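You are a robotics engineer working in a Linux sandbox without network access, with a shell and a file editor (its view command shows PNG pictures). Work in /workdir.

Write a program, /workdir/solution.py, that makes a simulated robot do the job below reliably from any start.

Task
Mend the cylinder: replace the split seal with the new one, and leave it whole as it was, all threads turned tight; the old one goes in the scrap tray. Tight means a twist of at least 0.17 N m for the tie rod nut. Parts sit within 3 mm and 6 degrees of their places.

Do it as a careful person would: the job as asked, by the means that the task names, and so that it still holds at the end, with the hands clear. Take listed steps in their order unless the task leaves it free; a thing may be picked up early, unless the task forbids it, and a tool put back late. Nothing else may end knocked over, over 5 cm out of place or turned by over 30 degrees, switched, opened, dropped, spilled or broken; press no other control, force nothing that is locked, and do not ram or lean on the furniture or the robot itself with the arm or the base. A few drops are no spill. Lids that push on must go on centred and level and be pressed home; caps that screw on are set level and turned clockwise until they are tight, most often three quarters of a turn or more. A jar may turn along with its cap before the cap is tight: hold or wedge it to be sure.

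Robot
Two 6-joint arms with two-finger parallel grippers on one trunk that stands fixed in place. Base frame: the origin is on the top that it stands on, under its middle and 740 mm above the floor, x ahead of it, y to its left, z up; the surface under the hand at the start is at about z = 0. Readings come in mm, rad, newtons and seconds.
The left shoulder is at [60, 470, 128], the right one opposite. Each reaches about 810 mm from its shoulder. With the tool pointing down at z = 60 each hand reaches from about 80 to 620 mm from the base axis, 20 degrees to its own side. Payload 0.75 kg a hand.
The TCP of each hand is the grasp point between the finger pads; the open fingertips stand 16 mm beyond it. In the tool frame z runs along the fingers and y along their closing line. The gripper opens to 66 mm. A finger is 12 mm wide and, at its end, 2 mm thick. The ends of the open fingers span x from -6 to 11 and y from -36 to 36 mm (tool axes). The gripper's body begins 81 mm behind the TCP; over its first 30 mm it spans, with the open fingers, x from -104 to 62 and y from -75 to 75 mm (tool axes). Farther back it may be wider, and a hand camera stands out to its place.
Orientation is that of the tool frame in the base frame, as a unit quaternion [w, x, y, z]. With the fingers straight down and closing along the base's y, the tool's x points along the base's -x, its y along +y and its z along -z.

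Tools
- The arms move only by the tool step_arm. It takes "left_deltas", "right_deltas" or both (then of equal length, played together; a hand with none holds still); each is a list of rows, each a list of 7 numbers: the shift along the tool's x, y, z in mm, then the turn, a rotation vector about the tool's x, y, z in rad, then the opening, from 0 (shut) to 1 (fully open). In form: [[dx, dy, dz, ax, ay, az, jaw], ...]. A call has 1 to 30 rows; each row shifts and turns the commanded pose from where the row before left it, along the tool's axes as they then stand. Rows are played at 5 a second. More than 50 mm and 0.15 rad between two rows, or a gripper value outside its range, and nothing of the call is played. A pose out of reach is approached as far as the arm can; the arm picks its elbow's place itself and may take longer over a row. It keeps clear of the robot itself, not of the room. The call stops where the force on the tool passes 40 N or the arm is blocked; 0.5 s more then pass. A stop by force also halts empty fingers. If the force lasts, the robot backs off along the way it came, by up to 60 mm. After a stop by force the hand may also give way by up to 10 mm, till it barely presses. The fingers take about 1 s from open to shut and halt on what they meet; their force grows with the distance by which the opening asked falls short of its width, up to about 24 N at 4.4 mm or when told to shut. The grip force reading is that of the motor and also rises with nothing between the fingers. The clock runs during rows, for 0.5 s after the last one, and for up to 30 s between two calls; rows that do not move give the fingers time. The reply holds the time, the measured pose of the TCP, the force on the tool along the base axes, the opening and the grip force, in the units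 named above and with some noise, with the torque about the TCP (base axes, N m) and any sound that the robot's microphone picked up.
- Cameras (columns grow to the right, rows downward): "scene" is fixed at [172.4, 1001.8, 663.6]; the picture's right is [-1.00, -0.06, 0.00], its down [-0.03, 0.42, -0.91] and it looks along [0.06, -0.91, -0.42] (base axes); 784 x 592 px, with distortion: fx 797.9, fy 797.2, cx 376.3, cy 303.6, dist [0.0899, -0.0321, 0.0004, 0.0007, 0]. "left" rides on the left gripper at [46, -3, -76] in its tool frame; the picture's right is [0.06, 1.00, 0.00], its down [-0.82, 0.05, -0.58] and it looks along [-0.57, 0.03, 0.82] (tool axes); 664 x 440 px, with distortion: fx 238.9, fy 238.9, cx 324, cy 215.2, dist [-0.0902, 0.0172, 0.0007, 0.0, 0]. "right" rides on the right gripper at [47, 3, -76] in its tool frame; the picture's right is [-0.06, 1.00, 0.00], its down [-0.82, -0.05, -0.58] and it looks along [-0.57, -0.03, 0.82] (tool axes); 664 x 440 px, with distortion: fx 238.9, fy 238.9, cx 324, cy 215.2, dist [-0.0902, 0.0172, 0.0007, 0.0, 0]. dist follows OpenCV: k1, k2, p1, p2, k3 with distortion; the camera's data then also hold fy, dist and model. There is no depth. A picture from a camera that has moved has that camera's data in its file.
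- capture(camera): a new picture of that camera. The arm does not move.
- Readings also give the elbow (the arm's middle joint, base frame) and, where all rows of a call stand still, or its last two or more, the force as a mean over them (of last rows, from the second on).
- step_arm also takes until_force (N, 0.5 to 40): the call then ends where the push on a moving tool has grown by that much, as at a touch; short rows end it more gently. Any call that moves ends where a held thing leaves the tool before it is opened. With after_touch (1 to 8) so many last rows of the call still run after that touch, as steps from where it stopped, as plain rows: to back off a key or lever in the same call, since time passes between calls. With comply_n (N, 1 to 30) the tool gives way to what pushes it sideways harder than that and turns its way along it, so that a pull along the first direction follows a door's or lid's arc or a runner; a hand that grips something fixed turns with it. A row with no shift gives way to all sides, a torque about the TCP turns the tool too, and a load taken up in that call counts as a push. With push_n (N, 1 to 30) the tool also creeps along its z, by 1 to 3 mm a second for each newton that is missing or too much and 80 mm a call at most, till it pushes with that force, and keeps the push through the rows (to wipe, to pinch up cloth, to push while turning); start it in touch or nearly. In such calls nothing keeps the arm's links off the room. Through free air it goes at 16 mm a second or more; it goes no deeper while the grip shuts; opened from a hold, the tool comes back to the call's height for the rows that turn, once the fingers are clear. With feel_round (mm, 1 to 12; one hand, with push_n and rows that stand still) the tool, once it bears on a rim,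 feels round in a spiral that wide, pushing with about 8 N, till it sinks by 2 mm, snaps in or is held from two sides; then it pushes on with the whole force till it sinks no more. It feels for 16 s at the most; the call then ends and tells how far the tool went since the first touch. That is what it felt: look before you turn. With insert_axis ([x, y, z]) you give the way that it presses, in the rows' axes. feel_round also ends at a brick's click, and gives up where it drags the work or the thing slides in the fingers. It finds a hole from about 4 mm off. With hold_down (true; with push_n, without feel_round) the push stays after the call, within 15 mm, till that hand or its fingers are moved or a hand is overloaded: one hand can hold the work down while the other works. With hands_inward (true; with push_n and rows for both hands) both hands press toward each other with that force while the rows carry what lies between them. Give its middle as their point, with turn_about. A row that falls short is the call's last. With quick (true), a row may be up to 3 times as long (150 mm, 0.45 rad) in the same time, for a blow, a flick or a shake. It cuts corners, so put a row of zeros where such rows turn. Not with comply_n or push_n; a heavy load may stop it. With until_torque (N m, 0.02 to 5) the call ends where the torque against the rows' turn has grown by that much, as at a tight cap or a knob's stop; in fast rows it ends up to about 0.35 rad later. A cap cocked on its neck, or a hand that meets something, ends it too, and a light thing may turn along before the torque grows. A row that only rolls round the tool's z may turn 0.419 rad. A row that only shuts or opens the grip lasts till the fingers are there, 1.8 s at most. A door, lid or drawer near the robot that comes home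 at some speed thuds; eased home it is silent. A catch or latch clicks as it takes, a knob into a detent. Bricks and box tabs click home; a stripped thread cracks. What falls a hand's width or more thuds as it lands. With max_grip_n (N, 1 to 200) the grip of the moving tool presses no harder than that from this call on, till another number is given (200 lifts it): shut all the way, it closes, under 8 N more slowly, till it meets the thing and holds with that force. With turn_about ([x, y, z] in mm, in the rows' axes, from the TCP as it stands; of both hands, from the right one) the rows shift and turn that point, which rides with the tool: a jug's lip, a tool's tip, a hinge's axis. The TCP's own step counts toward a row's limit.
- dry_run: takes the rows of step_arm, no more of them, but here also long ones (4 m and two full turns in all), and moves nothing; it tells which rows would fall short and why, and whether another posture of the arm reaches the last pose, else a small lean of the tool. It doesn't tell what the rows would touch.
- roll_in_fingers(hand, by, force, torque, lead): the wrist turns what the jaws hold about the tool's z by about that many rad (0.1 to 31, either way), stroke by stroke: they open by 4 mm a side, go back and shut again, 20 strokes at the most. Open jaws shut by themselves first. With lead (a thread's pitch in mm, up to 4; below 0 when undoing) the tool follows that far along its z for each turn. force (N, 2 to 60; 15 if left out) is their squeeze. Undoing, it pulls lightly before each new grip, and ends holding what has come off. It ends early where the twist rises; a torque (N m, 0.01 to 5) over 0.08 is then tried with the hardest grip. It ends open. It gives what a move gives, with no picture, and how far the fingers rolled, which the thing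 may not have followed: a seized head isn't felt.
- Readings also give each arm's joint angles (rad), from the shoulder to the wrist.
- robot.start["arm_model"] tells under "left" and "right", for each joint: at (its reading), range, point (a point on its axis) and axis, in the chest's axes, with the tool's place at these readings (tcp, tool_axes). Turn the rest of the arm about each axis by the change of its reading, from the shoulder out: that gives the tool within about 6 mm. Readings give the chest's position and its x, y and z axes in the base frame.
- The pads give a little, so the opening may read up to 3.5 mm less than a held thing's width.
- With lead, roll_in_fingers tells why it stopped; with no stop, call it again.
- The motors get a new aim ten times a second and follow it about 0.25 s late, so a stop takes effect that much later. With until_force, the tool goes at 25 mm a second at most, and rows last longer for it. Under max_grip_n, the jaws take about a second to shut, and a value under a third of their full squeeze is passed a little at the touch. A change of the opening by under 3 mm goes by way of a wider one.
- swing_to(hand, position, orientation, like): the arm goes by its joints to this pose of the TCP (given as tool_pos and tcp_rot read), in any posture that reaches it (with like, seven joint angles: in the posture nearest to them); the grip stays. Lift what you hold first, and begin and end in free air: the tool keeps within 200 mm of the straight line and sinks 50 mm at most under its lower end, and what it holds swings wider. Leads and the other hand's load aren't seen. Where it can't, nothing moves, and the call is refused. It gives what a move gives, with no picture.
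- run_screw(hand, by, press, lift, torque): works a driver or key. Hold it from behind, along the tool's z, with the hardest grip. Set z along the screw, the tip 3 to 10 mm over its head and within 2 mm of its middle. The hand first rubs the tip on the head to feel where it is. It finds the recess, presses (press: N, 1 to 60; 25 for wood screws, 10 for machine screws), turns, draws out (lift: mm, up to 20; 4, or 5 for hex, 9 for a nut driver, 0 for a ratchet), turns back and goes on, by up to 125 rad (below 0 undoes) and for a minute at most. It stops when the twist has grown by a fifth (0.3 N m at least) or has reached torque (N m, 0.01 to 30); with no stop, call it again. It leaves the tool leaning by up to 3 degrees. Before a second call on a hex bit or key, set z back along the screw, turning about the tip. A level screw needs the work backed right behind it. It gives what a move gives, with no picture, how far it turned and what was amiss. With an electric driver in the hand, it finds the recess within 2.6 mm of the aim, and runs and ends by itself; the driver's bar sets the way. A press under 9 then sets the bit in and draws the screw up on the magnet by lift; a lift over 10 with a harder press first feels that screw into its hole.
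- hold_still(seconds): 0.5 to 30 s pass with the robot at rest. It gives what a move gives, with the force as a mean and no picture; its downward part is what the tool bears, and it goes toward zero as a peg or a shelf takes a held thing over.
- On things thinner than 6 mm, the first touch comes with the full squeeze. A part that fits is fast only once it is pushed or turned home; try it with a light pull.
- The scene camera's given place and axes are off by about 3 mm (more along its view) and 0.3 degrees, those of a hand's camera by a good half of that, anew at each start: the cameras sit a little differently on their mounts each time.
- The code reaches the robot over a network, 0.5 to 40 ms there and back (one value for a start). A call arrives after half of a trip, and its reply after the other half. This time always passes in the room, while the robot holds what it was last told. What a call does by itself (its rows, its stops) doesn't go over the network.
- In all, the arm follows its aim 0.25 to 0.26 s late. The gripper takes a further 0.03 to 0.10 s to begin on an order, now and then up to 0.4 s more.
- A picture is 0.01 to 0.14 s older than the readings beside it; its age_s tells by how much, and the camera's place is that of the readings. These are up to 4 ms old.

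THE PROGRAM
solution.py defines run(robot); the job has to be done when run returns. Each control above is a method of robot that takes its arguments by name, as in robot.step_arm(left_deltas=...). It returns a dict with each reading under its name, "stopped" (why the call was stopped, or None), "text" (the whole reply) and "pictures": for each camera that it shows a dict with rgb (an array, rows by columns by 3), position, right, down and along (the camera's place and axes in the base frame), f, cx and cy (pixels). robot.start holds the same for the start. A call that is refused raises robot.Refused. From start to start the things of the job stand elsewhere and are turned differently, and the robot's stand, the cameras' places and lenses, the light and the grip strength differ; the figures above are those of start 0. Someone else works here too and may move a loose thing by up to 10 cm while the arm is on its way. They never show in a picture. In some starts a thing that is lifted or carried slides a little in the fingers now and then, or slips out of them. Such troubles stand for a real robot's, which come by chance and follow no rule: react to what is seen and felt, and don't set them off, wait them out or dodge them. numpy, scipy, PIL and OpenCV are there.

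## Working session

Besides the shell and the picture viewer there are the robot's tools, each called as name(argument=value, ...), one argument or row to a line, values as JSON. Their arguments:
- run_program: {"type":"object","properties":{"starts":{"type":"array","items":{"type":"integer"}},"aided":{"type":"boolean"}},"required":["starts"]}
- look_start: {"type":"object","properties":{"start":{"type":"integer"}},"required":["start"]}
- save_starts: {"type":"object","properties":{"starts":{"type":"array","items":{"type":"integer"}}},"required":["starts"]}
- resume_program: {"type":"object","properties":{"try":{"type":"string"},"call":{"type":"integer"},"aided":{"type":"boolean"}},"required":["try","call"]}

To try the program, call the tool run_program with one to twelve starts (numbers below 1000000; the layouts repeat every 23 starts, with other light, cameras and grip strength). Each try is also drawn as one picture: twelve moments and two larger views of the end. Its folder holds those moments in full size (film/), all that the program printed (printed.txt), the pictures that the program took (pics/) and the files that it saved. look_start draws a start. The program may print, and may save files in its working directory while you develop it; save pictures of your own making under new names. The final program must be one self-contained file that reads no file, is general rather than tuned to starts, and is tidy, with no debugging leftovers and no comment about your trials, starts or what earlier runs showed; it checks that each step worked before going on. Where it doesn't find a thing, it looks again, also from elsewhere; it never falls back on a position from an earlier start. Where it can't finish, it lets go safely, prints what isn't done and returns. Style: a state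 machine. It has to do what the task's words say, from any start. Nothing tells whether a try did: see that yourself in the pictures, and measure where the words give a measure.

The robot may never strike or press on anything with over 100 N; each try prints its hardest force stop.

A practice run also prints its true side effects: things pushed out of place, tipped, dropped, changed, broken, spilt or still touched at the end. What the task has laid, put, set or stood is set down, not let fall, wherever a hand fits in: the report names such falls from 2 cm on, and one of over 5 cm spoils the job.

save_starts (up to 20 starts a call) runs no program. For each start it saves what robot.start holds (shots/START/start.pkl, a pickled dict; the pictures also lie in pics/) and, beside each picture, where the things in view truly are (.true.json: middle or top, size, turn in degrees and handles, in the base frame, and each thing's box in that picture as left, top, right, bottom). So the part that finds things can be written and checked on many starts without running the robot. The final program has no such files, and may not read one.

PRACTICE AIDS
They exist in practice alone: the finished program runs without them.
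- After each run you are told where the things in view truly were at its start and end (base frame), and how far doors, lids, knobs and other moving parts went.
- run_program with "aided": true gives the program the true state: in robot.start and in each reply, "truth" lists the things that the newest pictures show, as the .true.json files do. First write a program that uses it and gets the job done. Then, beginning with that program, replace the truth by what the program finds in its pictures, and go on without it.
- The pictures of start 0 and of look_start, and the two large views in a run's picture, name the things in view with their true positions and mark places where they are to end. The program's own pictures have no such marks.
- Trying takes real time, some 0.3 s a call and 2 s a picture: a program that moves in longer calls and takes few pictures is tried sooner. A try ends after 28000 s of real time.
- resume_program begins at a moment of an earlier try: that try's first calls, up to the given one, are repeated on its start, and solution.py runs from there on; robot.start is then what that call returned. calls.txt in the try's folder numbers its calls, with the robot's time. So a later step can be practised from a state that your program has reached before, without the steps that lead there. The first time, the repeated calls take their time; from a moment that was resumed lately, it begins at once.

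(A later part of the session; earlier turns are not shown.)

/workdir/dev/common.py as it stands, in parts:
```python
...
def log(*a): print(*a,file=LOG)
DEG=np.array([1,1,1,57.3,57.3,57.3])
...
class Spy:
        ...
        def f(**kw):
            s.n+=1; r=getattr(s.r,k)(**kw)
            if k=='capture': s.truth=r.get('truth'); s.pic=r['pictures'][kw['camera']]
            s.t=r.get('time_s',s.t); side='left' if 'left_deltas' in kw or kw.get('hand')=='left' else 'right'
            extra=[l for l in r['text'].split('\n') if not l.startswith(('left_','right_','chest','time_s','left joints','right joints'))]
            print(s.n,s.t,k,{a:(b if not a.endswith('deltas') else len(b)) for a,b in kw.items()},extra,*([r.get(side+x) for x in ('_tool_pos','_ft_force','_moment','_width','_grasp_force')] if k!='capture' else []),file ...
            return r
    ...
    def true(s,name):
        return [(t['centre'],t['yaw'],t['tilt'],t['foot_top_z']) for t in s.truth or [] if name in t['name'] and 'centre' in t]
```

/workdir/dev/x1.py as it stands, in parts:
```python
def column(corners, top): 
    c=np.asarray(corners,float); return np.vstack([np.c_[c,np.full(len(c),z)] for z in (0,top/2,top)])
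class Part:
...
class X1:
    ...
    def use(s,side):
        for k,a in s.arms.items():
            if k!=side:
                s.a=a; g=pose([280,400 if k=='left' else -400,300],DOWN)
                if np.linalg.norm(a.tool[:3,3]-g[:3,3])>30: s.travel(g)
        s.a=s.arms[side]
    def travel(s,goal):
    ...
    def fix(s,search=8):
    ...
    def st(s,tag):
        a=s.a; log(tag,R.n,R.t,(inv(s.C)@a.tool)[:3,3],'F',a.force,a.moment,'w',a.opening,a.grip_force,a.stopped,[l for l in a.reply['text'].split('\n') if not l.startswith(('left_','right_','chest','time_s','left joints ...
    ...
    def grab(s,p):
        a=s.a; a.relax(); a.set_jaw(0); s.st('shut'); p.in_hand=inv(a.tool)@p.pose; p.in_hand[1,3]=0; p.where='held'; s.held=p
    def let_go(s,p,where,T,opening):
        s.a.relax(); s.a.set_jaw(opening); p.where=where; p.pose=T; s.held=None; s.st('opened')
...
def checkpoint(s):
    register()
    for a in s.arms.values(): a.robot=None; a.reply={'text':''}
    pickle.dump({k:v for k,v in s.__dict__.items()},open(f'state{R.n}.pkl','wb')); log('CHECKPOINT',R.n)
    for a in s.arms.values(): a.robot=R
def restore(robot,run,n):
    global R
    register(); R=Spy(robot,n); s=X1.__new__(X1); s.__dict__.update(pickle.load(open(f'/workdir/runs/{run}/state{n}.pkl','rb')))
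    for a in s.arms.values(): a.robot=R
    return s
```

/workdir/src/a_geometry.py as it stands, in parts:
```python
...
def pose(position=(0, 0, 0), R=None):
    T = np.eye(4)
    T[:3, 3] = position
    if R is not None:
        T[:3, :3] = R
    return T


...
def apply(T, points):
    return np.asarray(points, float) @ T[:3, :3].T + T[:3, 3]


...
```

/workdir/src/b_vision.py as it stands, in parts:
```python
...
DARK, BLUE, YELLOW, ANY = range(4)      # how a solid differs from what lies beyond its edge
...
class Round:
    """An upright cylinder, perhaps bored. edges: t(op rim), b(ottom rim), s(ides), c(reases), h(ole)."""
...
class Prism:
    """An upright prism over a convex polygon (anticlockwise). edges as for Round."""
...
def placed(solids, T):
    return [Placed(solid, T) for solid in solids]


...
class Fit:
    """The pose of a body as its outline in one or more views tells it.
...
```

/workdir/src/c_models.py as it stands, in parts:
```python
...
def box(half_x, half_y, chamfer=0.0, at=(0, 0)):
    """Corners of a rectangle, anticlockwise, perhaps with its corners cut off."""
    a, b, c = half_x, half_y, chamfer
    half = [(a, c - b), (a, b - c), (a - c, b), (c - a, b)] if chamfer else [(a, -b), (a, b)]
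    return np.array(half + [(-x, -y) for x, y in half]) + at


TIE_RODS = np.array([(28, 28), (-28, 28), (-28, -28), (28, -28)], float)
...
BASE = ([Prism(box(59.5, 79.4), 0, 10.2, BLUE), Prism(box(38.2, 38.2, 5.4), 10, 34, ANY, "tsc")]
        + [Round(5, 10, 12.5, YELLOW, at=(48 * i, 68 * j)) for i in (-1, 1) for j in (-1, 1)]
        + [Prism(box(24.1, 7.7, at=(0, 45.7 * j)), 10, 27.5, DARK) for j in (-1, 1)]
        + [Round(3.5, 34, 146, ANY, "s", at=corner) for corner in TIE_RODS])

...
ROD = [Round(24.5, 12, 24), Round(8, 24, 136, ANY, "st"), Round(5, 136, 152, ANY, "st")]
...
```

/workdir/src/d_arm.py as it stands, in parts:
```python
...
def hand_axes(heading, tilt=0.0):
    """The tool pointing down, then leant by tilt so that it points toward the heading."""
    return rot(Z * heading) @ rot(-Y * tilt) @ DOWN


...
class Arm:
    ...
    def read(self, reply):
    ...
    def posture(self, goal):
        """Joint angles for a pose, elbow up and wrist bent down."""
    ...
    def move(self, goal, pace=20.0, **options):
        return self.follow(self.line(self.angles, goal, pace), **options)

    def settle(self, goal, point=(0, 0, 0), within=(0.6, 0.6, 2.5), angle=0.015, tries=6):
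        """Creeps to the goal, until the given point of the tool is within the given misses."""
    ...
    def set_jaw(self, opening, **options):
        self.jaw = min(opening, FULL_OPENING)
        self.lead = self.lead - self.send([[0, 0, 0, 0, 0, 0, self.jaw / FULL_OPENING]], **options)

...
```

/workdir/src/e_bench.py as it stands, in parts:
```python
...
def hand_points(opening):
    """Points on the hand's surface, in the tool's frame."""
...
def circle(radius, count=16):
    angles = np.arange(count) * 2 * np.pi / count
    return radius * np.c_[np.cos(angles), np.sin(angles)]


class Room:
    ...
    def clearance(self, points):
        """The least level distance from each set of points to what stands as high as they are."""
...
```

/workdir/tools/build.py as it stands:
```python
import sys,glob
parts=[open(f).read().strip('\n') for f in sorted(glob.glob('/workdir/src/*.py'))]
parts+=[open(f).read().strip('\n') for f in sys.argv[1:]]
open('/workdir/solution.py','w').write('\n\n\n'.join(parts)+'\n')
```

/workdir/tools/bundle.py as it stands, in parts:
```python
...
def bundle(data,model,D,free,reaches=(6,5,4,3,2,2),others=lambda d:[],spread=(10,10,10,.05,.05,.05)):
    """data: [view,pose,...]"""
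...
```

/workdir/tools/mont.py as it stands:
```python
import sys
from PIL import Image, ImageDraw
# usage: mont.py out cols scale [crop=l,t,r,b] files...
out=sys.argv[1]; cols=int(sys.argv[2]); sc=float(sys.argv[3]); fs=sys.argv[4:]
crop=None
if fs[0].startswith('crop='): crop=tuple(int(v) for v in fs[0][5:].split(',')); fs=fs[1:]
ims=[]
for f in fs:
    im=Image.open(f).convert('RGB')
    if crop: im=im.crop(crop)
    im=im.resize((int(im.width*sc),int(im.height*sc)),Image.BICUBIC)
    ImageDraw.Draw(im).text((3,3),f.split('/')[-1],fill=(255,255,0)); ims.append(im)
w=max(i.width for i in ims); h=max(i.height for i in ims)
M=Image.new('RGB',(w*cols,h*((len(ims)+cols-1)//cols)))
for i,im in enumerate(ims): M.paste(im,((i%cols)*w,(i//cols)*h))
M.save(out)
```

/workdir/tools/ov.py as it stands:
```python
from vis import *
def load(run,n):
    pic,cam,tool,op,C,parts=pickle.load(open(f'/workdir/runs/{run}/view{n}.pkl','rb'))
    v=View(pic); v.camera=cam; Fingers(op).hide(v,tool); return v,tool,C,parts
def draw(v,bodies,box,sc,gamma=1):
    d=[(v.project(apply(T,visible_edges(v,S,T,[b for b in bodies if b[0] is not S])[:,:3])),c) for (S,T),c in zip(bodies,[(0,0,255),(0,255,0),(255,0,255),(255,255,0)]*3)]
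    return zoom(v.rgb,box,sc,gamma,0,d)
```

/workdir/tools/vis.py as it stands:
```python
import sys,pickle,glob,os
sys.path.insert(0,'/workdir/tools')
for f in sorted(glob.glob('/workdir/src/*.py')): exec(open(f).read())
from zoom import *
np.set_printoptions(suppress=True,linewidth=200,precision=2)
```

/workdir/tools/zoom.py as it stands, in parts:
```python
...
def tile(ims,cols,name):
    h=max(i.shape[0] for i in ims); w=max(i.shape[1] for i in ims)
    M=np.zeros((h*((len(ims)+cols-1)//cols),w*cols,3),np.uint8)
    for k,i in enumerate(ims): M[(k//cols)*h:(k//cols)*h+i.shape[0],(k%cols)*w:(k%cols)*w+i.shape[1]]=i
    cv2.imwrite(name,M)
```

View /workdir/v/m.png

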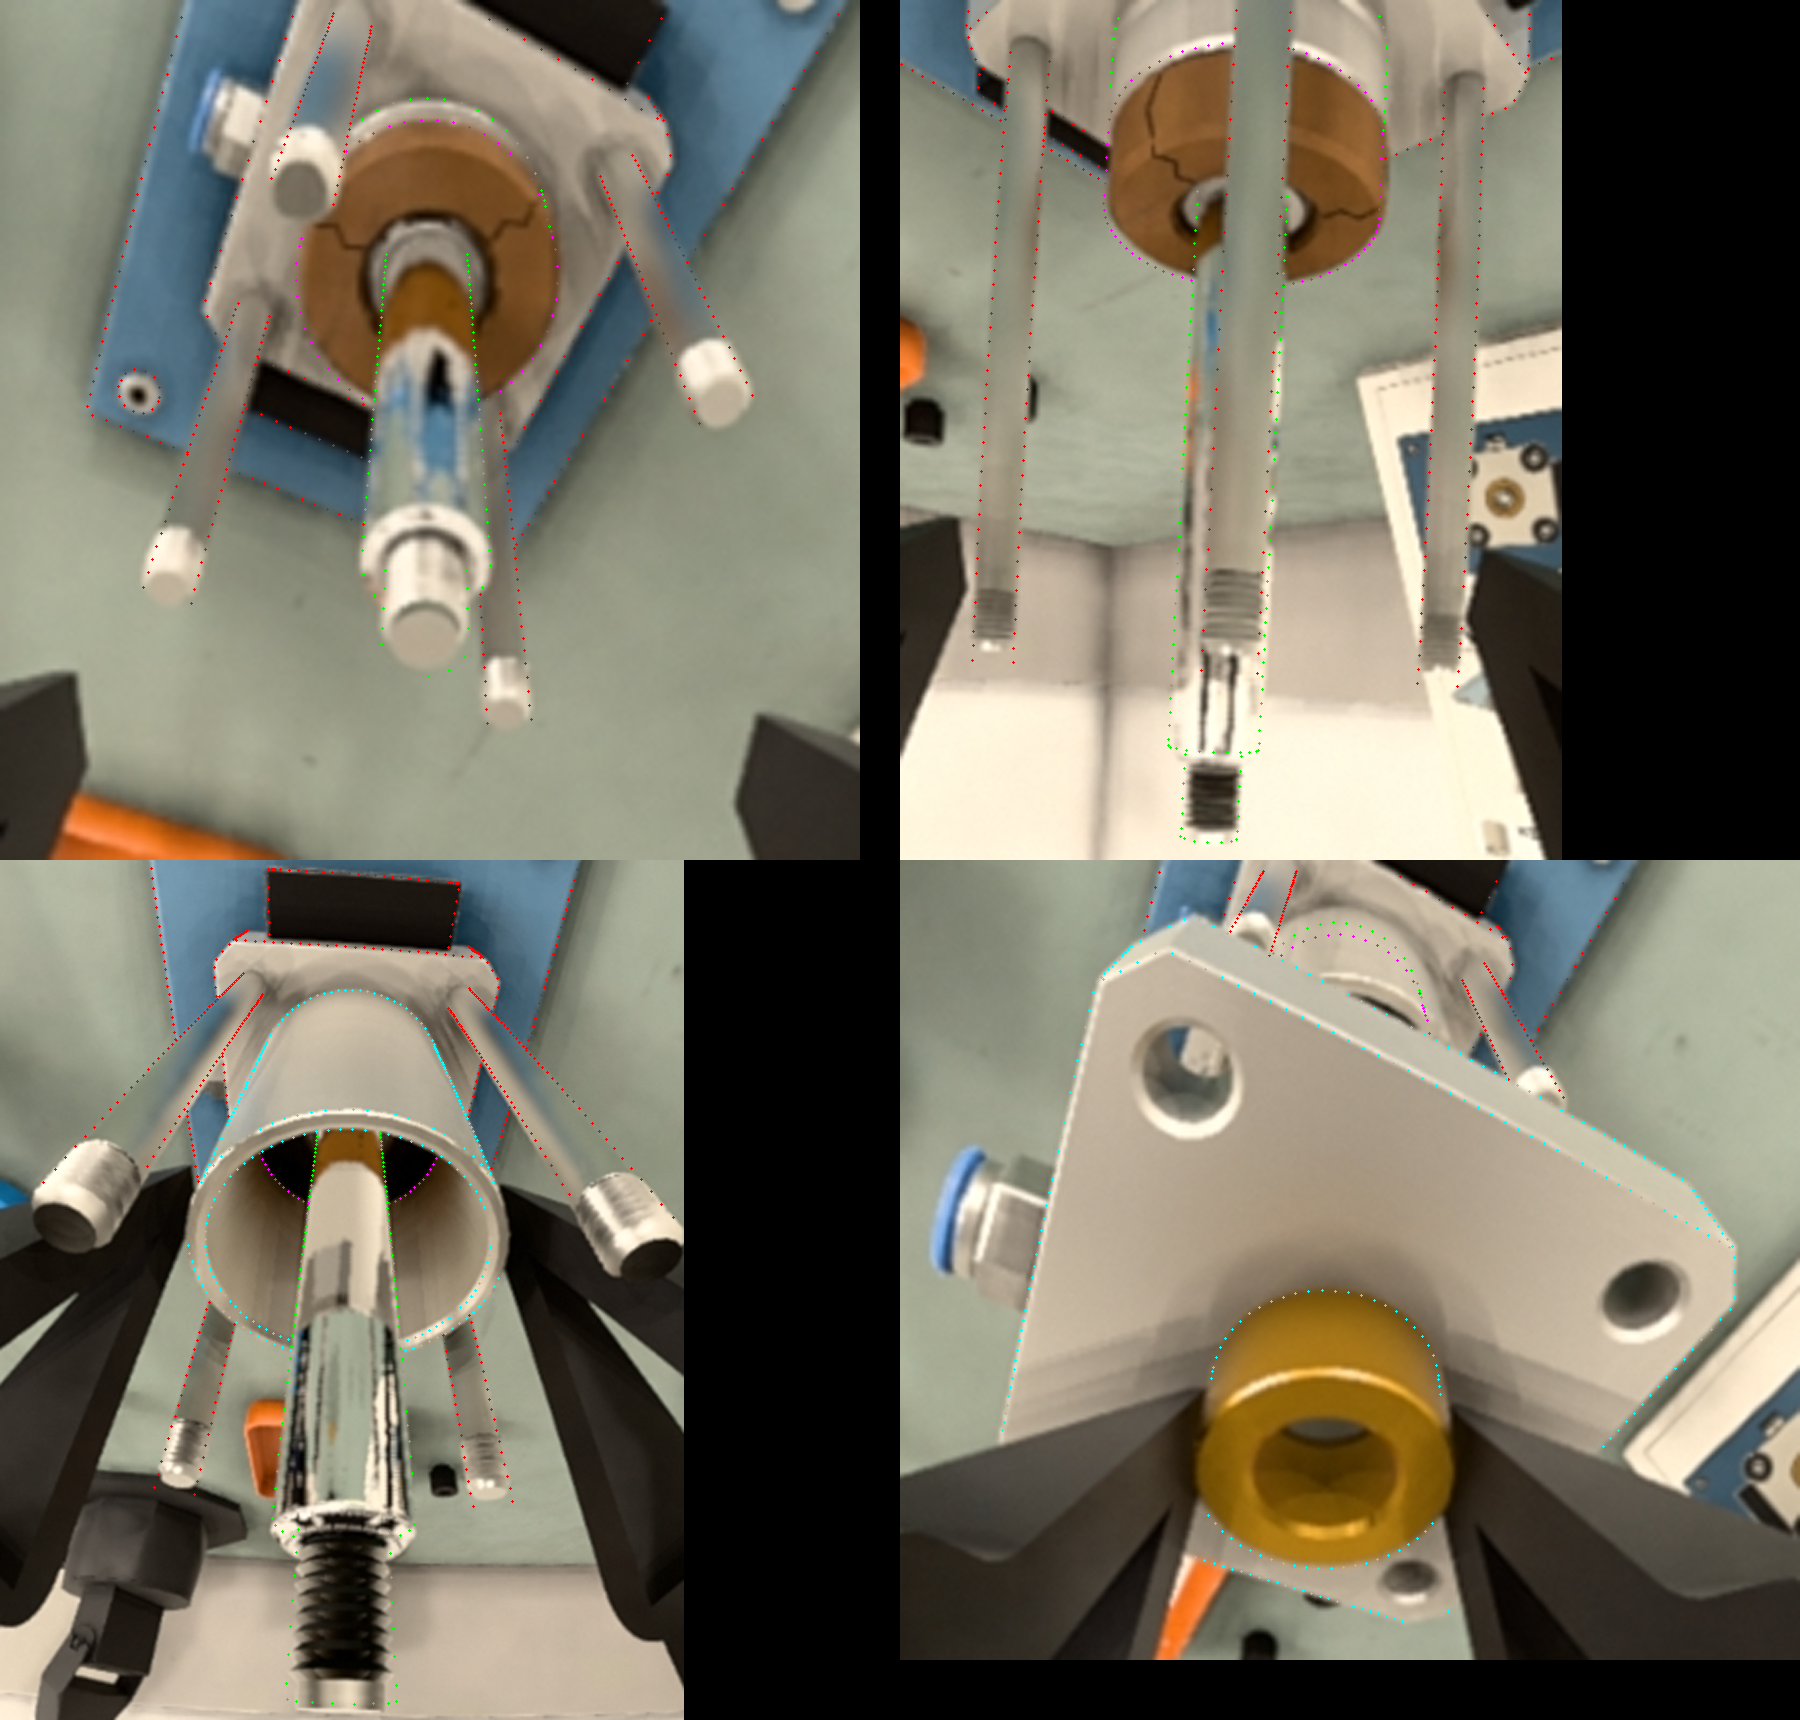

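```bash
cd /workdir && python3 - <<'E'
s=open('src/c_models.py').read()
s=s.replace("Round(3.5, 34, 146, ANY","Round(3.5, 34, 142, ANY")
s=s[:s.index("ROD = ")]+'''ROD = [Round(24.3, 12, 28), Round(10.5, 28, 43, ANY, ""), Round(8, 43, 135.5, ANY, "st"), Round(4.5, 135.5, 151.5, ANY, "st")]
SEAL = [Round(24.2, 1.2, 12.8, BLUE, "s", bore=12), Round(23.3, 0, 14, BLUE, "tbh", bore=12)]
OLD_SEAL = [Round(24.2, 1.2, 12.8, YELLOW, "s", bore=12), Round(23.3, 0, 14, YELLOW, "tbh", bore=12)]
BARREL = [Round(28, 0, 80, ANY, "tbsch", bore=25)]
HEAD = [Prism(box(37.9, 37.9, 5), 4.5, 22.5, ANY, "tbsc"), Round(14.6, 22.5, 39.7, YELLOW),
        Prism(box(6, 8, at=(-44, 0)), 5.5, 21.5, ANY, "")]
NUT = [Round(11, 5, 22, DARK), Round(8, 0, 5, DARK, "bs")]
'''
open('src/c_models.py','w').write(s)
E
cat > dev/r2.py <<'E'
def seal_grip(T,h,t=1.0):
    return pose(T[:3,3]+7*Z,hand_axes(h,t))@pose([-3.5,0,-10])
def run(robot):
    s=restore(robot,'009_start3',282); C=s.C
    s.rod.solids=ROD
    old=Part('split',OLD_SEAL,C@pose([0,0,50]),column(circle(24.5),14),48.5,0); new=Part('new seal',SEAL,old.home,old.hull,48.5,0)
    new.pose=pose([76,-81,0]); new.where='bench'; s.parts+=[old,new]; s.old,s.new=old,new
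    s.use('right'); a=s.a; a.set_jaw(56); g=seal_grip(old.pose,np.pi/4)
    s.travel(pose([-25,-25,135])@g); s.fix(20); a.move(pose([-25,-25,60])@g); s.fix(20); a.move(pose([0,0,30])@g,pace=10); s.fix(); a.settle(pose([0,0,30])@g,within=(.8,.8,6)); s.fix()
    a.move(g,pace=5); s.st('down'); a.settle(g); s.fix(); s.grab(old); checkpoint(s); t=a.tool
    for z in (5,10,16,26,40,80,134):
        a.move(pose([0,0,z])@t,pace=5); s.st('up'); s.fix(); log(R.true('piston rod'),R.true('split'))
    checkpoint(s)
    g=seal_grip(pose([243,-290,4]),1.9,.6); 
    for h in (1.9,1.5,2.3,0,-.5):
        try: g=seal_grip(pose([243,-290,14]),h,.6); a.posture(g); break
        except OutOfReach: pass
    log(h); s.travel(pose([0,0,50])@g); s.fix(); a.move(g,pace=5,touching=True); s.st('tray'); s.fix(); s.let_go(old,'bench',pose([243,-290,4]),66); a.move(pose([0,0,80])@g); s.fix(); log(R.true('split'),R.true('tray'))
    checkpoint(s)
    room=s.room(new); pts=hand_points(66)
    best=[]
    for h in np.arange(-3.1,3.1,.15):
        g=seal_grip(new.pose,h); g[2,3]+=1
        try: q=a.posture(g)
        except OutOfReach: continue
        best.append((room.clearance(apply(g,pts)),h)); log(h,best[-1][0],q)
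    h=max(best)[1]; g=pose([0,0,1])@seal_grip(new.pose,h)
    s.travel(pose([0,0,50])@g)
    for z in (50,20):
        a.move(pose([0,0,z])@g,pace=8); v=s.fix(); f=Fit([v],SEAL,new.pose,[8,8,2,.02,.02,.001],search=20); log('new',f.support,f.count,f.pose[:3,3],f.doubt*DEG); new.pose=pose(f.pose[:3,3]); g=pose([0,0,1])@seal_grip(new.pose,h)
    a.settle(pose([0,0,20])@g,within=(.8,.8,6)); a.move(g,pace=5); s.st('at new'); s.fix(); s.grab(new); a.move(pose([0,0,40])@g,pace=8); s.fix(); log(R.true('new seal'))
    checkpoint(s)
E
python3 tools/build.py dev/common.py dev/x1.py dev/r2.py
```

```text
(no output)
```

resume_program(
  try="009_start3",
  call=282,
  aided=true,
)

```text
start 3: the program ran to its end; ended at 529 s after 53 calls; force stops 0; side effects: cy seal is still touched; picture: runs/010_start3/film.png
truly, at the start (base frame, mm): piston rod middle [243.0, 0.0, 98.0], turned -90.0 degrees; new seal middle [76.0, -81.0, 7.0], turned 63.0 degrees; cylinder barrel middle [243.0, 0.0, 74.0], turned -90.0 degrees; cylinder head middle [237.0, 0.0, 129.0], turned -90.0 degrees; tie rod nut middle [215.0, 28.0, 143.0], turned -90.0 degrees; tie rod nut middle [271.0, 28.0, 143.0], turned -90.0 degrees; tie rod nut middle [215.0, -28.0, 143.0], turned -90.0 degrees; tie rod nut middle [271.0, -28.0, 143.0], turned -90.0 degrees; scrap tray top [243.0, -290.0, 4.0], turned -90.0 degrees; scrap tray middle [243.0, -290.0, 11.0], turned -90.0 degrees; leaflet middle [537.0, 103.0, 133.0], turned -89.0 degrees; yellow-capped suction cup middle [68.0, -230.0, 22.0], turned -80.0 degrees
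truly, at the end (base frame, mm): piston rod middle [243.0, 0.0, 98.0], turned -90.0 degrees; new seal middle [76.0, -84.0, 47.0], turned 63.0 degrees; cylinder barrel middle [211.0, 299.0, 40.0], turned -91.0 degrees; cylinder head middle [146.0, 198.0, 20.0], turned -91.0 degrees; tie rod nut middle [264.0, 198.0, 11.0], turned -125.0 degrees; tie rod nut middle [335.0, 185.0, 11.0], turned -117.0 degrees; tie rod nut middle [344.0, -327.0, 11.0], turned 171.0 degrees; tie rod nut middle [353.0, -249.0, 11.0], turned -159.0 degrees; split seal middle [243.0, -292.0, 11.0], turned -25.0 degrees; scrap tray top [243.0, -290.0, 4.0], turned -90.0 degrees; yellow-capped suction cup middle [68.0, -230.0, 22.0], turned -80.0 degrees; scrap tray middle [243.0, -290.0, 11.0], turned -90.0 degrees; bellows cup middle [348.0, 480.0, 15.0], turned -90.0 degrees; brass stem nut middle [278.0, 480.0, 7.0], turned -90.0 degrees; bellows cup middle [348.0, 545.0, 15.0], turned -90.0 degrees; brass stem nut middle [278.0, 545.0, 7.0], turned -90.0 degrees
```

```bash
cd /workdir && cut -c1-180 runs/010_start3/log.txt; ls runs/010_start3/pics/*png | wc -l; python3 tools/mont.py v/m.png 4 0.68 $(ls runs/010_start3/pics/*right.png | tail -n 19 | sed -n '2p;3p;5p;6p;8p;12p;13p;14p;15p;16p;18p;19p')
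```

```text
travel 0 0 17 0
travel 0 0 25 0
  fix 286 (0.85, 189) [ 0.89 -0.5  -0.36  0.31  0.18  0.08] [-28.56 -32.2  195.32]
  fix 288 (0.68, 650) [ 0.06 -0.27 -0.07  0.07  0.14 -0.19] [-29.67 -29.96 122.41]
  fix 290 (0.64, 691) [-0.04 -0.02 -0.07 -0.03  0.06 -0.19] [-4.88 -5.33 93.5 ]
  fix 291 (0.62, 691) [ 0.01  0.06 -0.02  0.   -0.   -0.  ] [-4.87 -5.26 93.48]
down 292 475.6 [-5.25 -4.65 64.39] F [1.8 3.1 4.5] [-0.07  0.34  0.22] w 56.1 0.1 None []
  fix 294 (0.63, 905) [ 0.36  0.1  -0.27 -0.02  0.03  0.06] [-4.4  -4.83 64.06]
shut 296 479.1 [-4.43 -4.71 64.6 ] F [-1.3  2.8  0. ] [ 0.01 -0.11 -0.23] w 47.8 25.2 None []
CHECKPOINT 296
up 297 480.3 [-4.29 -4.71 66.34] F [-0.6 -0.8 -7.7] [ 0.04 -0.26 -0.11] w 47.6 24.9 None []
  held 0.29 59 [ 0.12  0.12  1.15 -0.48  0.29 -0.  ] [1.43 1.37 0.75 1.61 1.53 0.06]
  fix 298 (0.64, 725) [-0.2   0.14 -0.18  0.02 -0.05  0.07] [-4.49 -4.58 66.16]
[([243.0, 0.0, 98.0], -90.0, 0, [22.0, 174.0])] [([243.0, 0.0, 59.0], -90.0, 0, [51.0, 66.0])]
up 299 481.7 [-4.35 -4.23 75.52] F [ 0.4  1.5 -5.6] [-0.09  0.26  0.13] w 47.6 25.4 None []
  held 0.5 165 [ 0.24  0.22  0.19 -1.02  0.47  0.01] [0.67 0.8  0.07 0.45 0.47 0.06]
  fix 300 (0.62, 715) [ 0.06 -0.28 -0.03  0.04 -0.01 -0.02] [-4.29 -4.51 75.48]
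[([243.0, 0.0, 98.0], -90.0, 0, [22.0, 174.0])] [([244.0, 0.0, 68.0], -90.0, 0, [61.0, 75.0])]
up 301 483.2 [-3.56 -4.52 81.12] F [ 0.3 -0.8 -7. ] [ 0.   -0.08  0.02] w 47.6 25.2 None []
  held 0.48 164 [ 0.3   0.46  0.1  -0.89  0.72  0.01] [0.72 0.91 0.07 0.47 0.48 0.06]
  fix 302 (0.66, 676) [-0.23 -0.02 -0.08  0.03  0.   -0.03] [-3.8  -4.54 81.04]
[([243.0, 0.0, 98.0], -90.0, 0, [22.0, 174.0])] [([244.0, 0.0, 74.0], -90.0, 0, [66.0, 81.0])]
up 303 484.6 [-4.91 -3.76 91.26] F [-1.   0.  -7.3] [ 0.04 -0.19 -0.29] w 47.6 24.8 None []
  held 0.47 164 [ 0.06  0.63  0.12 -0.56  0.79  0.01] [0.74 0.76 0.08 0.47 0.49 0.06]
  fix 304 (0.63, 592) [-0.09  0.12  0.2   0.07  0.01 -0.1 ] [-4.99 -3.64 91.46]
[([243.0, 0.0, 98.0], -90.0, 0, [22.0, 174.0])] [([243.0, 1.0, 84.0], -90.0, 0, [77.0, 91.0])]
up 305 486.1 [ -5.11  -3.94 106.69] F [-1.8  1.7 -6.9] [-0.04 -0.2  -0.08] w 47.6 24.8 None []
  held 0.63 166 [ 0.01  0.37  0.08 -1.17  0.98  0.  ] [0.72 0.73 0.07 0.4  0.44 0.06]
  fix 306 (0.68, 459) [ 0.24  0.08 -0.06 -0.04  0.01  0.05] [ -4.87  -3.86 106.63]
[([243.0, 0.0, 98.0], -90.0, 0, [22.0, 174.0])] [([243.0, 1.0, 99.0], -90.0, 0, [92.0, 106.0])]
up 307 488.8 [ -2.62  -5.34 144.02] F [ 1.7 -1.1 -7.9] [0.1  0.11 0.33] w 47.6 24.9 None []
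  held 0.85 166 [-0.25 -0.33 -0.01 -0.23  0.07  0.  ] [0.71 0.68 0.07 0.3  0.34 0.06]
  fix 308 (0.77, 320) [ 0.02  0.22  0.19  0.08 -0.1   0.09] [ -2.6   -5.13 144.2 ]
[([243.0, 0.0, 98.0], -90.0, 0, [22.0, 174.0])] [([245.0, -1.0, 136.0], -90.0, 0, [129.0, 144.0])]
up 309 491.9 [ -5.27  -5.55 199.24] F [ 1.3 -0.6 -8.1] [0.16 0.05 0.31] w 47.6 24.9 None []
  held 0.92 63 [ 0.97  0.36 -0.17 -0.04 -0.79 -0.  ] [0.62 0.78 0.47 0.84 1.05 0.06]
  fix 310 (0.68, 90) [-0.33  0.26 -0.05 -0.01  0.03  0.01] [ -5.59  -5.28 199.19]
[([243.0, 0.0, 98.0], -90.0, 0, [22.0, 174.0])] [([242.0, -1.0, 191.0], -90.0, 0, [184.0, 198.0])]
CHECKPOINT 310
1.9
travel 216.22960480597942 1 27 7
  held 0.56 63 [-0.07  0.05 -0.01 -0.21  0.72 -0.  ] [0.76 1.37 0.75 1.29 0.71 0.06]
  fix 313 (0.65, 325) [ 0.03 -0.17  0.07  0.04  0.31 -0.04] [   1.4  -290.71   80.36]
tray 314 504.6 [  -0.24 -293.19   31.27] F [2.5 0.8 5.7] [0.09 0.28 0.22] w 47.6 24.5 None []
  held 0.26 70 [ 1.32  0.79  1.35 -0.87  1.97  0.  ] [0.98 1.19 0.95 1.91 1.14 0.06]
  fix 315 (0.59, 352) [ 0.14 -0.01  0.46  0.25  0.07 -0.  ] [  -0.1  -293.2    31.73]
opened 317 506.6 [  -0.21 -293.3    31.76] F [ 0.7  0.5 -4.4] [-0.02 -0.17 -0.14] w 65.5 0.1 None []
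  fix 319 (0.73, 386) [ 0.02 -0.81 -0.02 -0.19 -0.09 -0.02] [   1.46 -295.58  112.11]
[([243.0, -292.0, 11.0], -25.0, 0, [4.0, 18.0])] [([243.0, -290.0, 11.0], -90.0, 0, [0.0, 22.0])]
CHECKPOINT 319
-3.1 0.0 [ 1.13  0.63  1.72  0.86  1.44 -2.51]
-2.95 0.0 [ 1.16  0.68  1.61  0.78  1.55 -2.53]
-2.8000000000000003 0.0 [ 1.19  0.73  1.5   0.71  1.65 -2.56]
-2.6500000000000004 0.0 [ 1.23  0.78  1.4   0.63  1.74 -2.6 ]
-2.5000000000000004 0.0 [ 1.27  0.83  1.3   0.56  1.84 -2.65]
-2.3500000000000005 0.0 [ 1.31  0.88  1.2   0.48  1.92 -2.71]
-2.2000000000000006 0.0 [ 1.36  0.92  1.12  0.4   2.   -2.78]
-2.0500000000000007 0.0 [ 1.4   0.96  1.05  0.31  2.07 -2.87]
-1.9000000000000008 0.0 [ 1.45  0.98  0.99  0.22  2.12 -2.97]
-1.450000000000001 0.0 [ 1.58  1.    0.96 -0.1   2.15  2.97]
-1.3000000000000012 0.0 [ 1.63  0.98  0.99 -0.2   2.12  2.86]
-1.1500000000000012 0.0 [ 1.68  0.95  1.05 -0.29  2.06  2.76]
-1.0000000000000013 0.0 [ 1.72  0.92  1.12 -0.38  2.    2.67]
-0.8500000000000014 0.0 [ 1.76  0.88  1.21 -0.46  1.92  2.6 ]
-0.7000000000000015 0.0 [ 1.81  0.83  1.3  -0.54  1.83  2.54]
-0.5500000000000016 0.0 [ 1.85  0.78  1.4  -0.61  1.74  2.49]
-0.4000000000000017 0.0 [ 1.88  0.73  1.51 -0.68  1.64  2.45]
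-0.2500000000000018 0.0 [ 1.92  0.68  1.62 -0.76  1.54  2.42]
-0.10000000000000187 0.0 [ 1.95  0.62  1.73 -0.84  1.44  2.4 ]
0.049999999999998046 0.0 [ 1.97  0.57  1.84 -0.93  1.33  2.39]
0.19999999999999796 0.0 [ 1.99  0.51  1.95 -1.03  1.23  2.39]
0.34999999999999787 0.0 [ 2.    0.46  2.06 -1.15  1.13  2.41]
0.4999999999999978 0.0 [ 2.    0.41  2.16 -1.28  1.04  2.43]
0.6499999999999977 0.0 [ 1.99  0.36  2.26 -1.45  0.94  2.47]
0.7999999999999976 0.0 [ 1.96  0.32  2.36 -1.64  0.86  2.54]
0.9499999999999971 4.0 [ 1.91  0.28  2.44 -1.87  0.79  2.62]
1.0999999999999974 16.0 [ 1.84  0.25  2.51 -2.14  0.73  2.72]
1.2499999999999978 25.587599 [ 1.75  0.22  2.57 -2.46  0.69  2.83]
1.3999999999999972 28.775198 [ 1.64  0.21  2.6  -2.8   0.66  2.96]
1.8499999999999974 40.750397 [ 1.3   0.23  2.56  2.42  0.69 -2.92]
1.999999999999997 43.1504 [ 1.21  0.25  2.5   2.12  0.74 -2.8 ]
2.1499999999999964 41.575195 [ 1.15  0.29  2.43  1.85  0.8  -2.71]
2.2999999999999967 32.0 [ 1.11  0.33  2.34  1.63  0.87 -2.63]
2.449999999999997 12.0 [ 1.08  0.37  2.25  1.44  0.96 -2.57]
2.5999999999999965 0.0 [ 1.07  0.42  2.14  1.28  1.05 -2.53]
2.749999999999996 0.0 [ 1.08  0.47  2.04  1.15  1.15 -2.51]
2.8999999999999964 0.0 [ 1.09  0.52  1.93  1.04  1.25 -2.5 ]
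3.0499999999999967 0.0 [ 1.11  0.58  1.82  0.94  1.35 -2.5 ]
travel 0 0 12 0
  fix 322 (0.85, 144) [-1.   -2.   -0.35 -0.22  0.37 -0.18] [-165.2   -88.79   65.21]
new 0.7976190476190477 168 [ 75.09 -83.28   0.67] [0.22 0.43 0.24 0.36 0.42 0.06]
  fix 324 (0.78, 78) [-0.18 -0.01 -0.04 -0.07  0.01  0.11] [-165.84  -88.94   35.12]
new 0.7 190 [ 72.71 -80.7   -0.23] [0.33 0.51 0.16 0.32 0.37 0.06]
at new 330 524.4 [-167.7   -84.08   17.03] F [-4.  -8.   6.8] [-0.34 -0.2  -0.11] w 65.5 0.2 None []
  fix 331 (0.96, 51) [ 0.03 -0.03 -0.32 -0.04  0.05 -0.  ] [-167.67  -84.11   16.71]
shut 333 526.9 [-166.77  -83.17   17.32] F [ 1.  -2.   0.1] [0.05 0.05 0.07] w 46.9 25.7 None []
  held 0.7 166 [ 0.74 -0.88  1.07  1.78  0.11  0.  ] [0.3  0.47 0.07 0.31 0.35 0.06]
  fix 335 (0.71, 134) [-0.23 -0.44  0.14  0.01  0.   -0.01] [-167.74  -86.57   57.83]
[([76.0, -84.0, 47.0], 63.0, 0, [40.0, 55.0])]
CHECKPOINT 335
20
```

View /workdir/v/m.png

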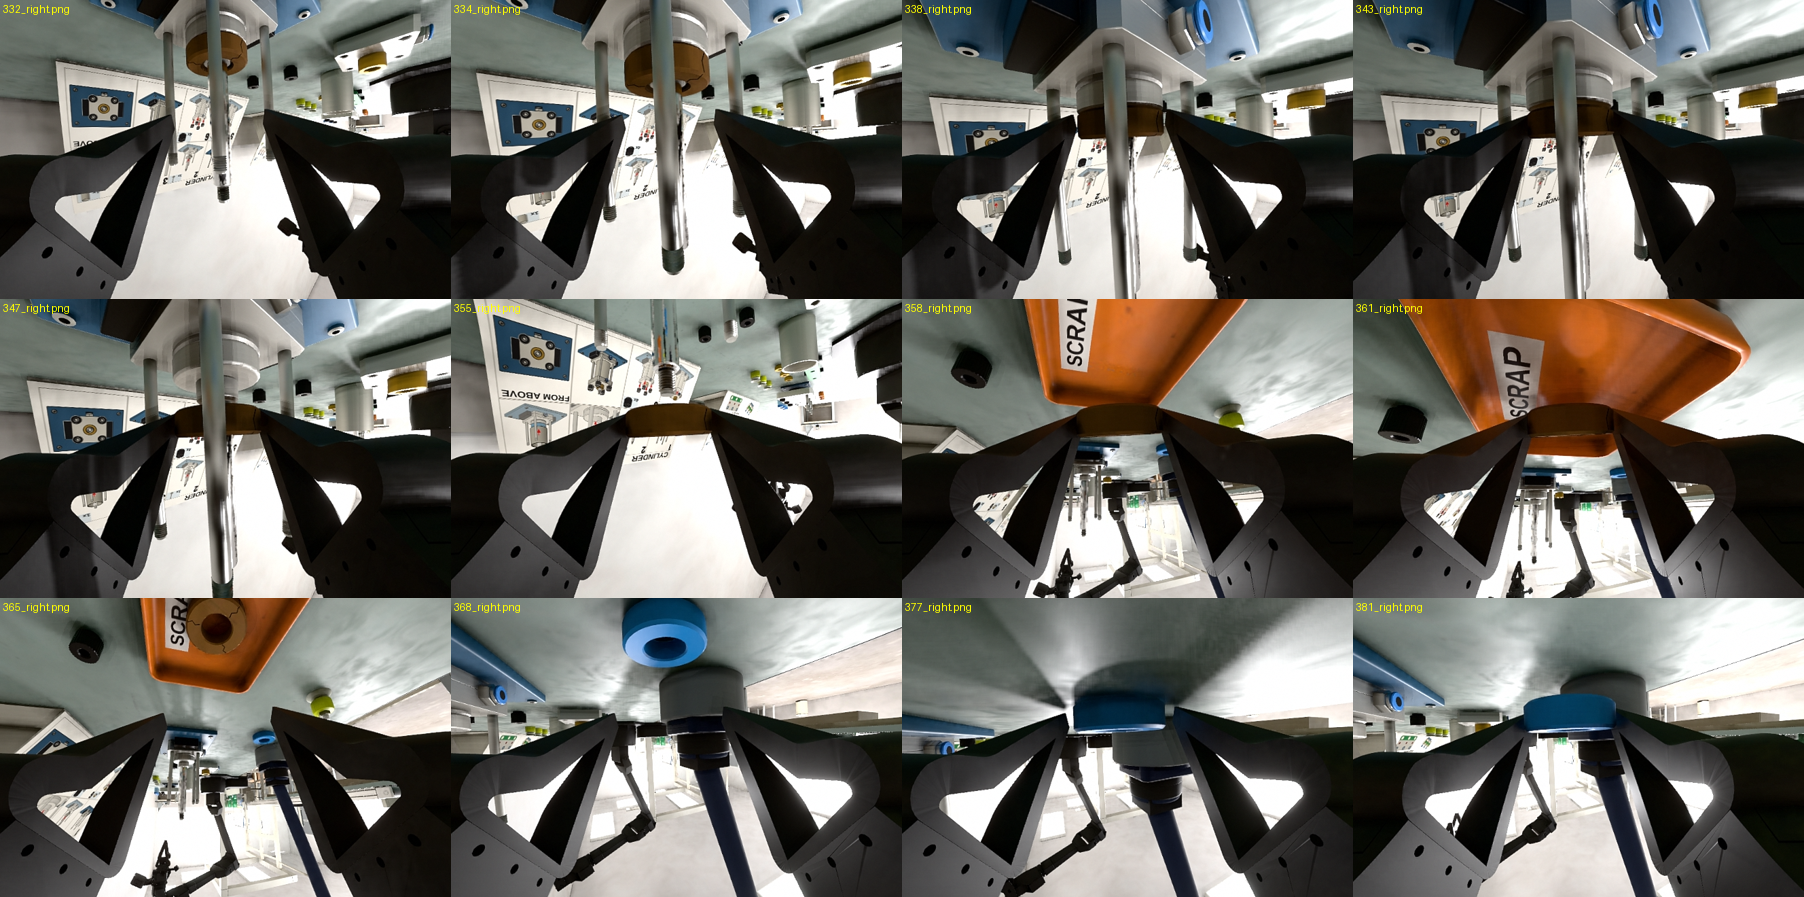

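```bash
cd /workdir && ls runs/009_start3/view*.pkl | tr '\n' ' ' | sed 's/runs.009_start3.view//g; s/.pkl//g'; cat > /tmp/a.py <<'E'
import sys; sys.path.insert(0,'/workdir/tools')
from ov import *
from bundle import bundle
def base(D): return BASE[:-4]+[Round(D['tr'],34,137,ANY,'s',at=c) for c in TIE_RODS]+[Round(D['tt'],137,D['tz'],ANY,'t',at=c) for c in TIE_RODS]
def rod(D): return placed([Round(D['pr'],12,D['pz'],ANY,'s'),Round(D['rr'],43,D['rz'],ANY,'st'),Round(D['hr'],D['rz'],D['hz'],ANY,'st')],pose([0,0,22]))
def seal(D,k=YELLOW): return [Round(D['sr'],D['c'],14-D['c'],k,'stb',bore=D['b']),Round(D['sr']-D['c2'],D['z0'],D['z1'],k,'tbh',bore=D['b'])]
D=dict(tr=3.5,tt=3.3,tz=142.5,pr=24.3,pz=28,rr=8,rz=135.5,hr=4.5,hz=151.5,sr=24.2,c=1.2,c2=1.2,b=12,z0=0,z1=14,br=28,bb=25,bz=114,hole=5,hx=28,hh=22.5)
data=[]
for run,ns in (('009_start3',(286,289,292)),('010_start3',(286,288,290,294))):
    for n in ns:
        v,tool,C,parts=load(run,n); data.append([v,C])
D=bundle(data,lambda D:base(D)+rod(D)+placed(seal(D),pose([0,0,50])),D,'tr tt tz pr rr rz hr hz sr c2 b z0 z1'.split(),reaches=(4,3,2,2,2))
ims=[draw(d[0],[(base(D)+rod(D)+placed(seal(D),pose([0,0,50])),d[1])],b,5,.7) for d,b in ((data[0],(260,0,400,150)),(data[4],(240,0,400,150)),(data[5],(230,30,410,180)))]
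data=[]
for n in (255,257,261):
    v,tool,C,parts=load('009_start3',n); data.append([v,C])
D=bundle(data,lambda D:base(D)+rod(D)+[Round(D['br'],34,D['bz'],ANY,'tbsch',bore=D['bb'])],D,'tr tt tz rr rz hr hz br bb bz'.split(),reaches=(4,3,2,2,2))
ims+=[draw(data[1][0],[(base(D)+rod(D)+[Round(D['br'],34,D['bz'],ANY,'tbsch',bore=D['bb'])],data[1][1])],(200,50,470,320),3)]
data=[]
for n in (241,243,245,247,252):
    v,tool,C,parts=load('009_start3',n); data.append([v,[p for p in parts if p[0]=='head'][0][2]])
D.update(hw=37.9,gr=14.6,gz=39.7,gb=9.5,h0=4.5)
hm=lambda D:[Prism(box(D['hw'],D['hw'],5),D['h0'],22.5,ANY,'tbsc'),Round(D['gr'],22.5,D['gz'],YELLOW,'tbsh',bore=D['gb']),HEAD[2]]+[Round(D['hole']+.1,22,22.5,ANY,'h',at=c,bore=D['hole']) for c in TIE_RODS]
D=bundle(data,hm,D,'hw gr gz gb h0 hole'.split(),reaches=(4,3,2,2,2))
ims+=[draw(data[4][0],[(hm(D),data[4][1])],(230,0,430,180),4.5)]
v,tool,C,parts=load('010_start3',322); f=Fit([v],seal(D,BLUE),pose([75,-83,0]),[3,3,1,.02,.02,.001]); print(f.pose[:3,3],f.support)
ims+=[draw(v,[(seal(D,BLUE),f.pose)],(230,0,400,130),5,.7)]
v,tool,C,parts=load('010_start3',324); f=Fit([v],seal(D,BLUE),pose([75,-83,0]),[3,3,1,.02,.02,.001],search=10); print(f.pose[:3,3],f.support)
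tile(ims,3,'/workdir/v/m.png')
E
python3 /tmp/a.py
```

```text
100 102 107 111 113 155 157 162 165 167 211 213 218 222 224 231 235 237 239 241 243 245 247 252 255 257 261 265 267 269 271 273 275 277 282 286 289 292 4 48 50 55 58 6 60 {'tr': 3.74, 'tt': 2.97, 'tz': 142.05, 'pr': 24.36, 'rr': 7.8, 'rz': 136.77, 'hr': 4.58, 'hz': 150.58, 'sr': 24.03, 'c2': 0.88, 'b': 13.02, 'z0': 0.45, 'z1': 13.94} [0.87 0.81 0.78 0.9  0.79 0.79 0.72]
{'tr': 3.76, 'tt': 2.78, 'tz': 143.03, 'rr': 8.16, 'rz': 136.86, 'hr': 4.85, 'hz': 150.14, 'br': 28.4, 'bb': 24.89, 'bz': 112.87} [0.86 0.86 0.82]
{'hw': 38.07, 'gr': 14.55, 'gz': 39.42, 'gb': 9.24, 'h0': 4.64, 'hole': 4.74} [0.82 0.83 0.84 0.8  0.8 ]
[ 75.13 -83.26   1.18] 0.9282296650717703
[ 74.43 -83.32   0.66] 0.9576271186440678
```

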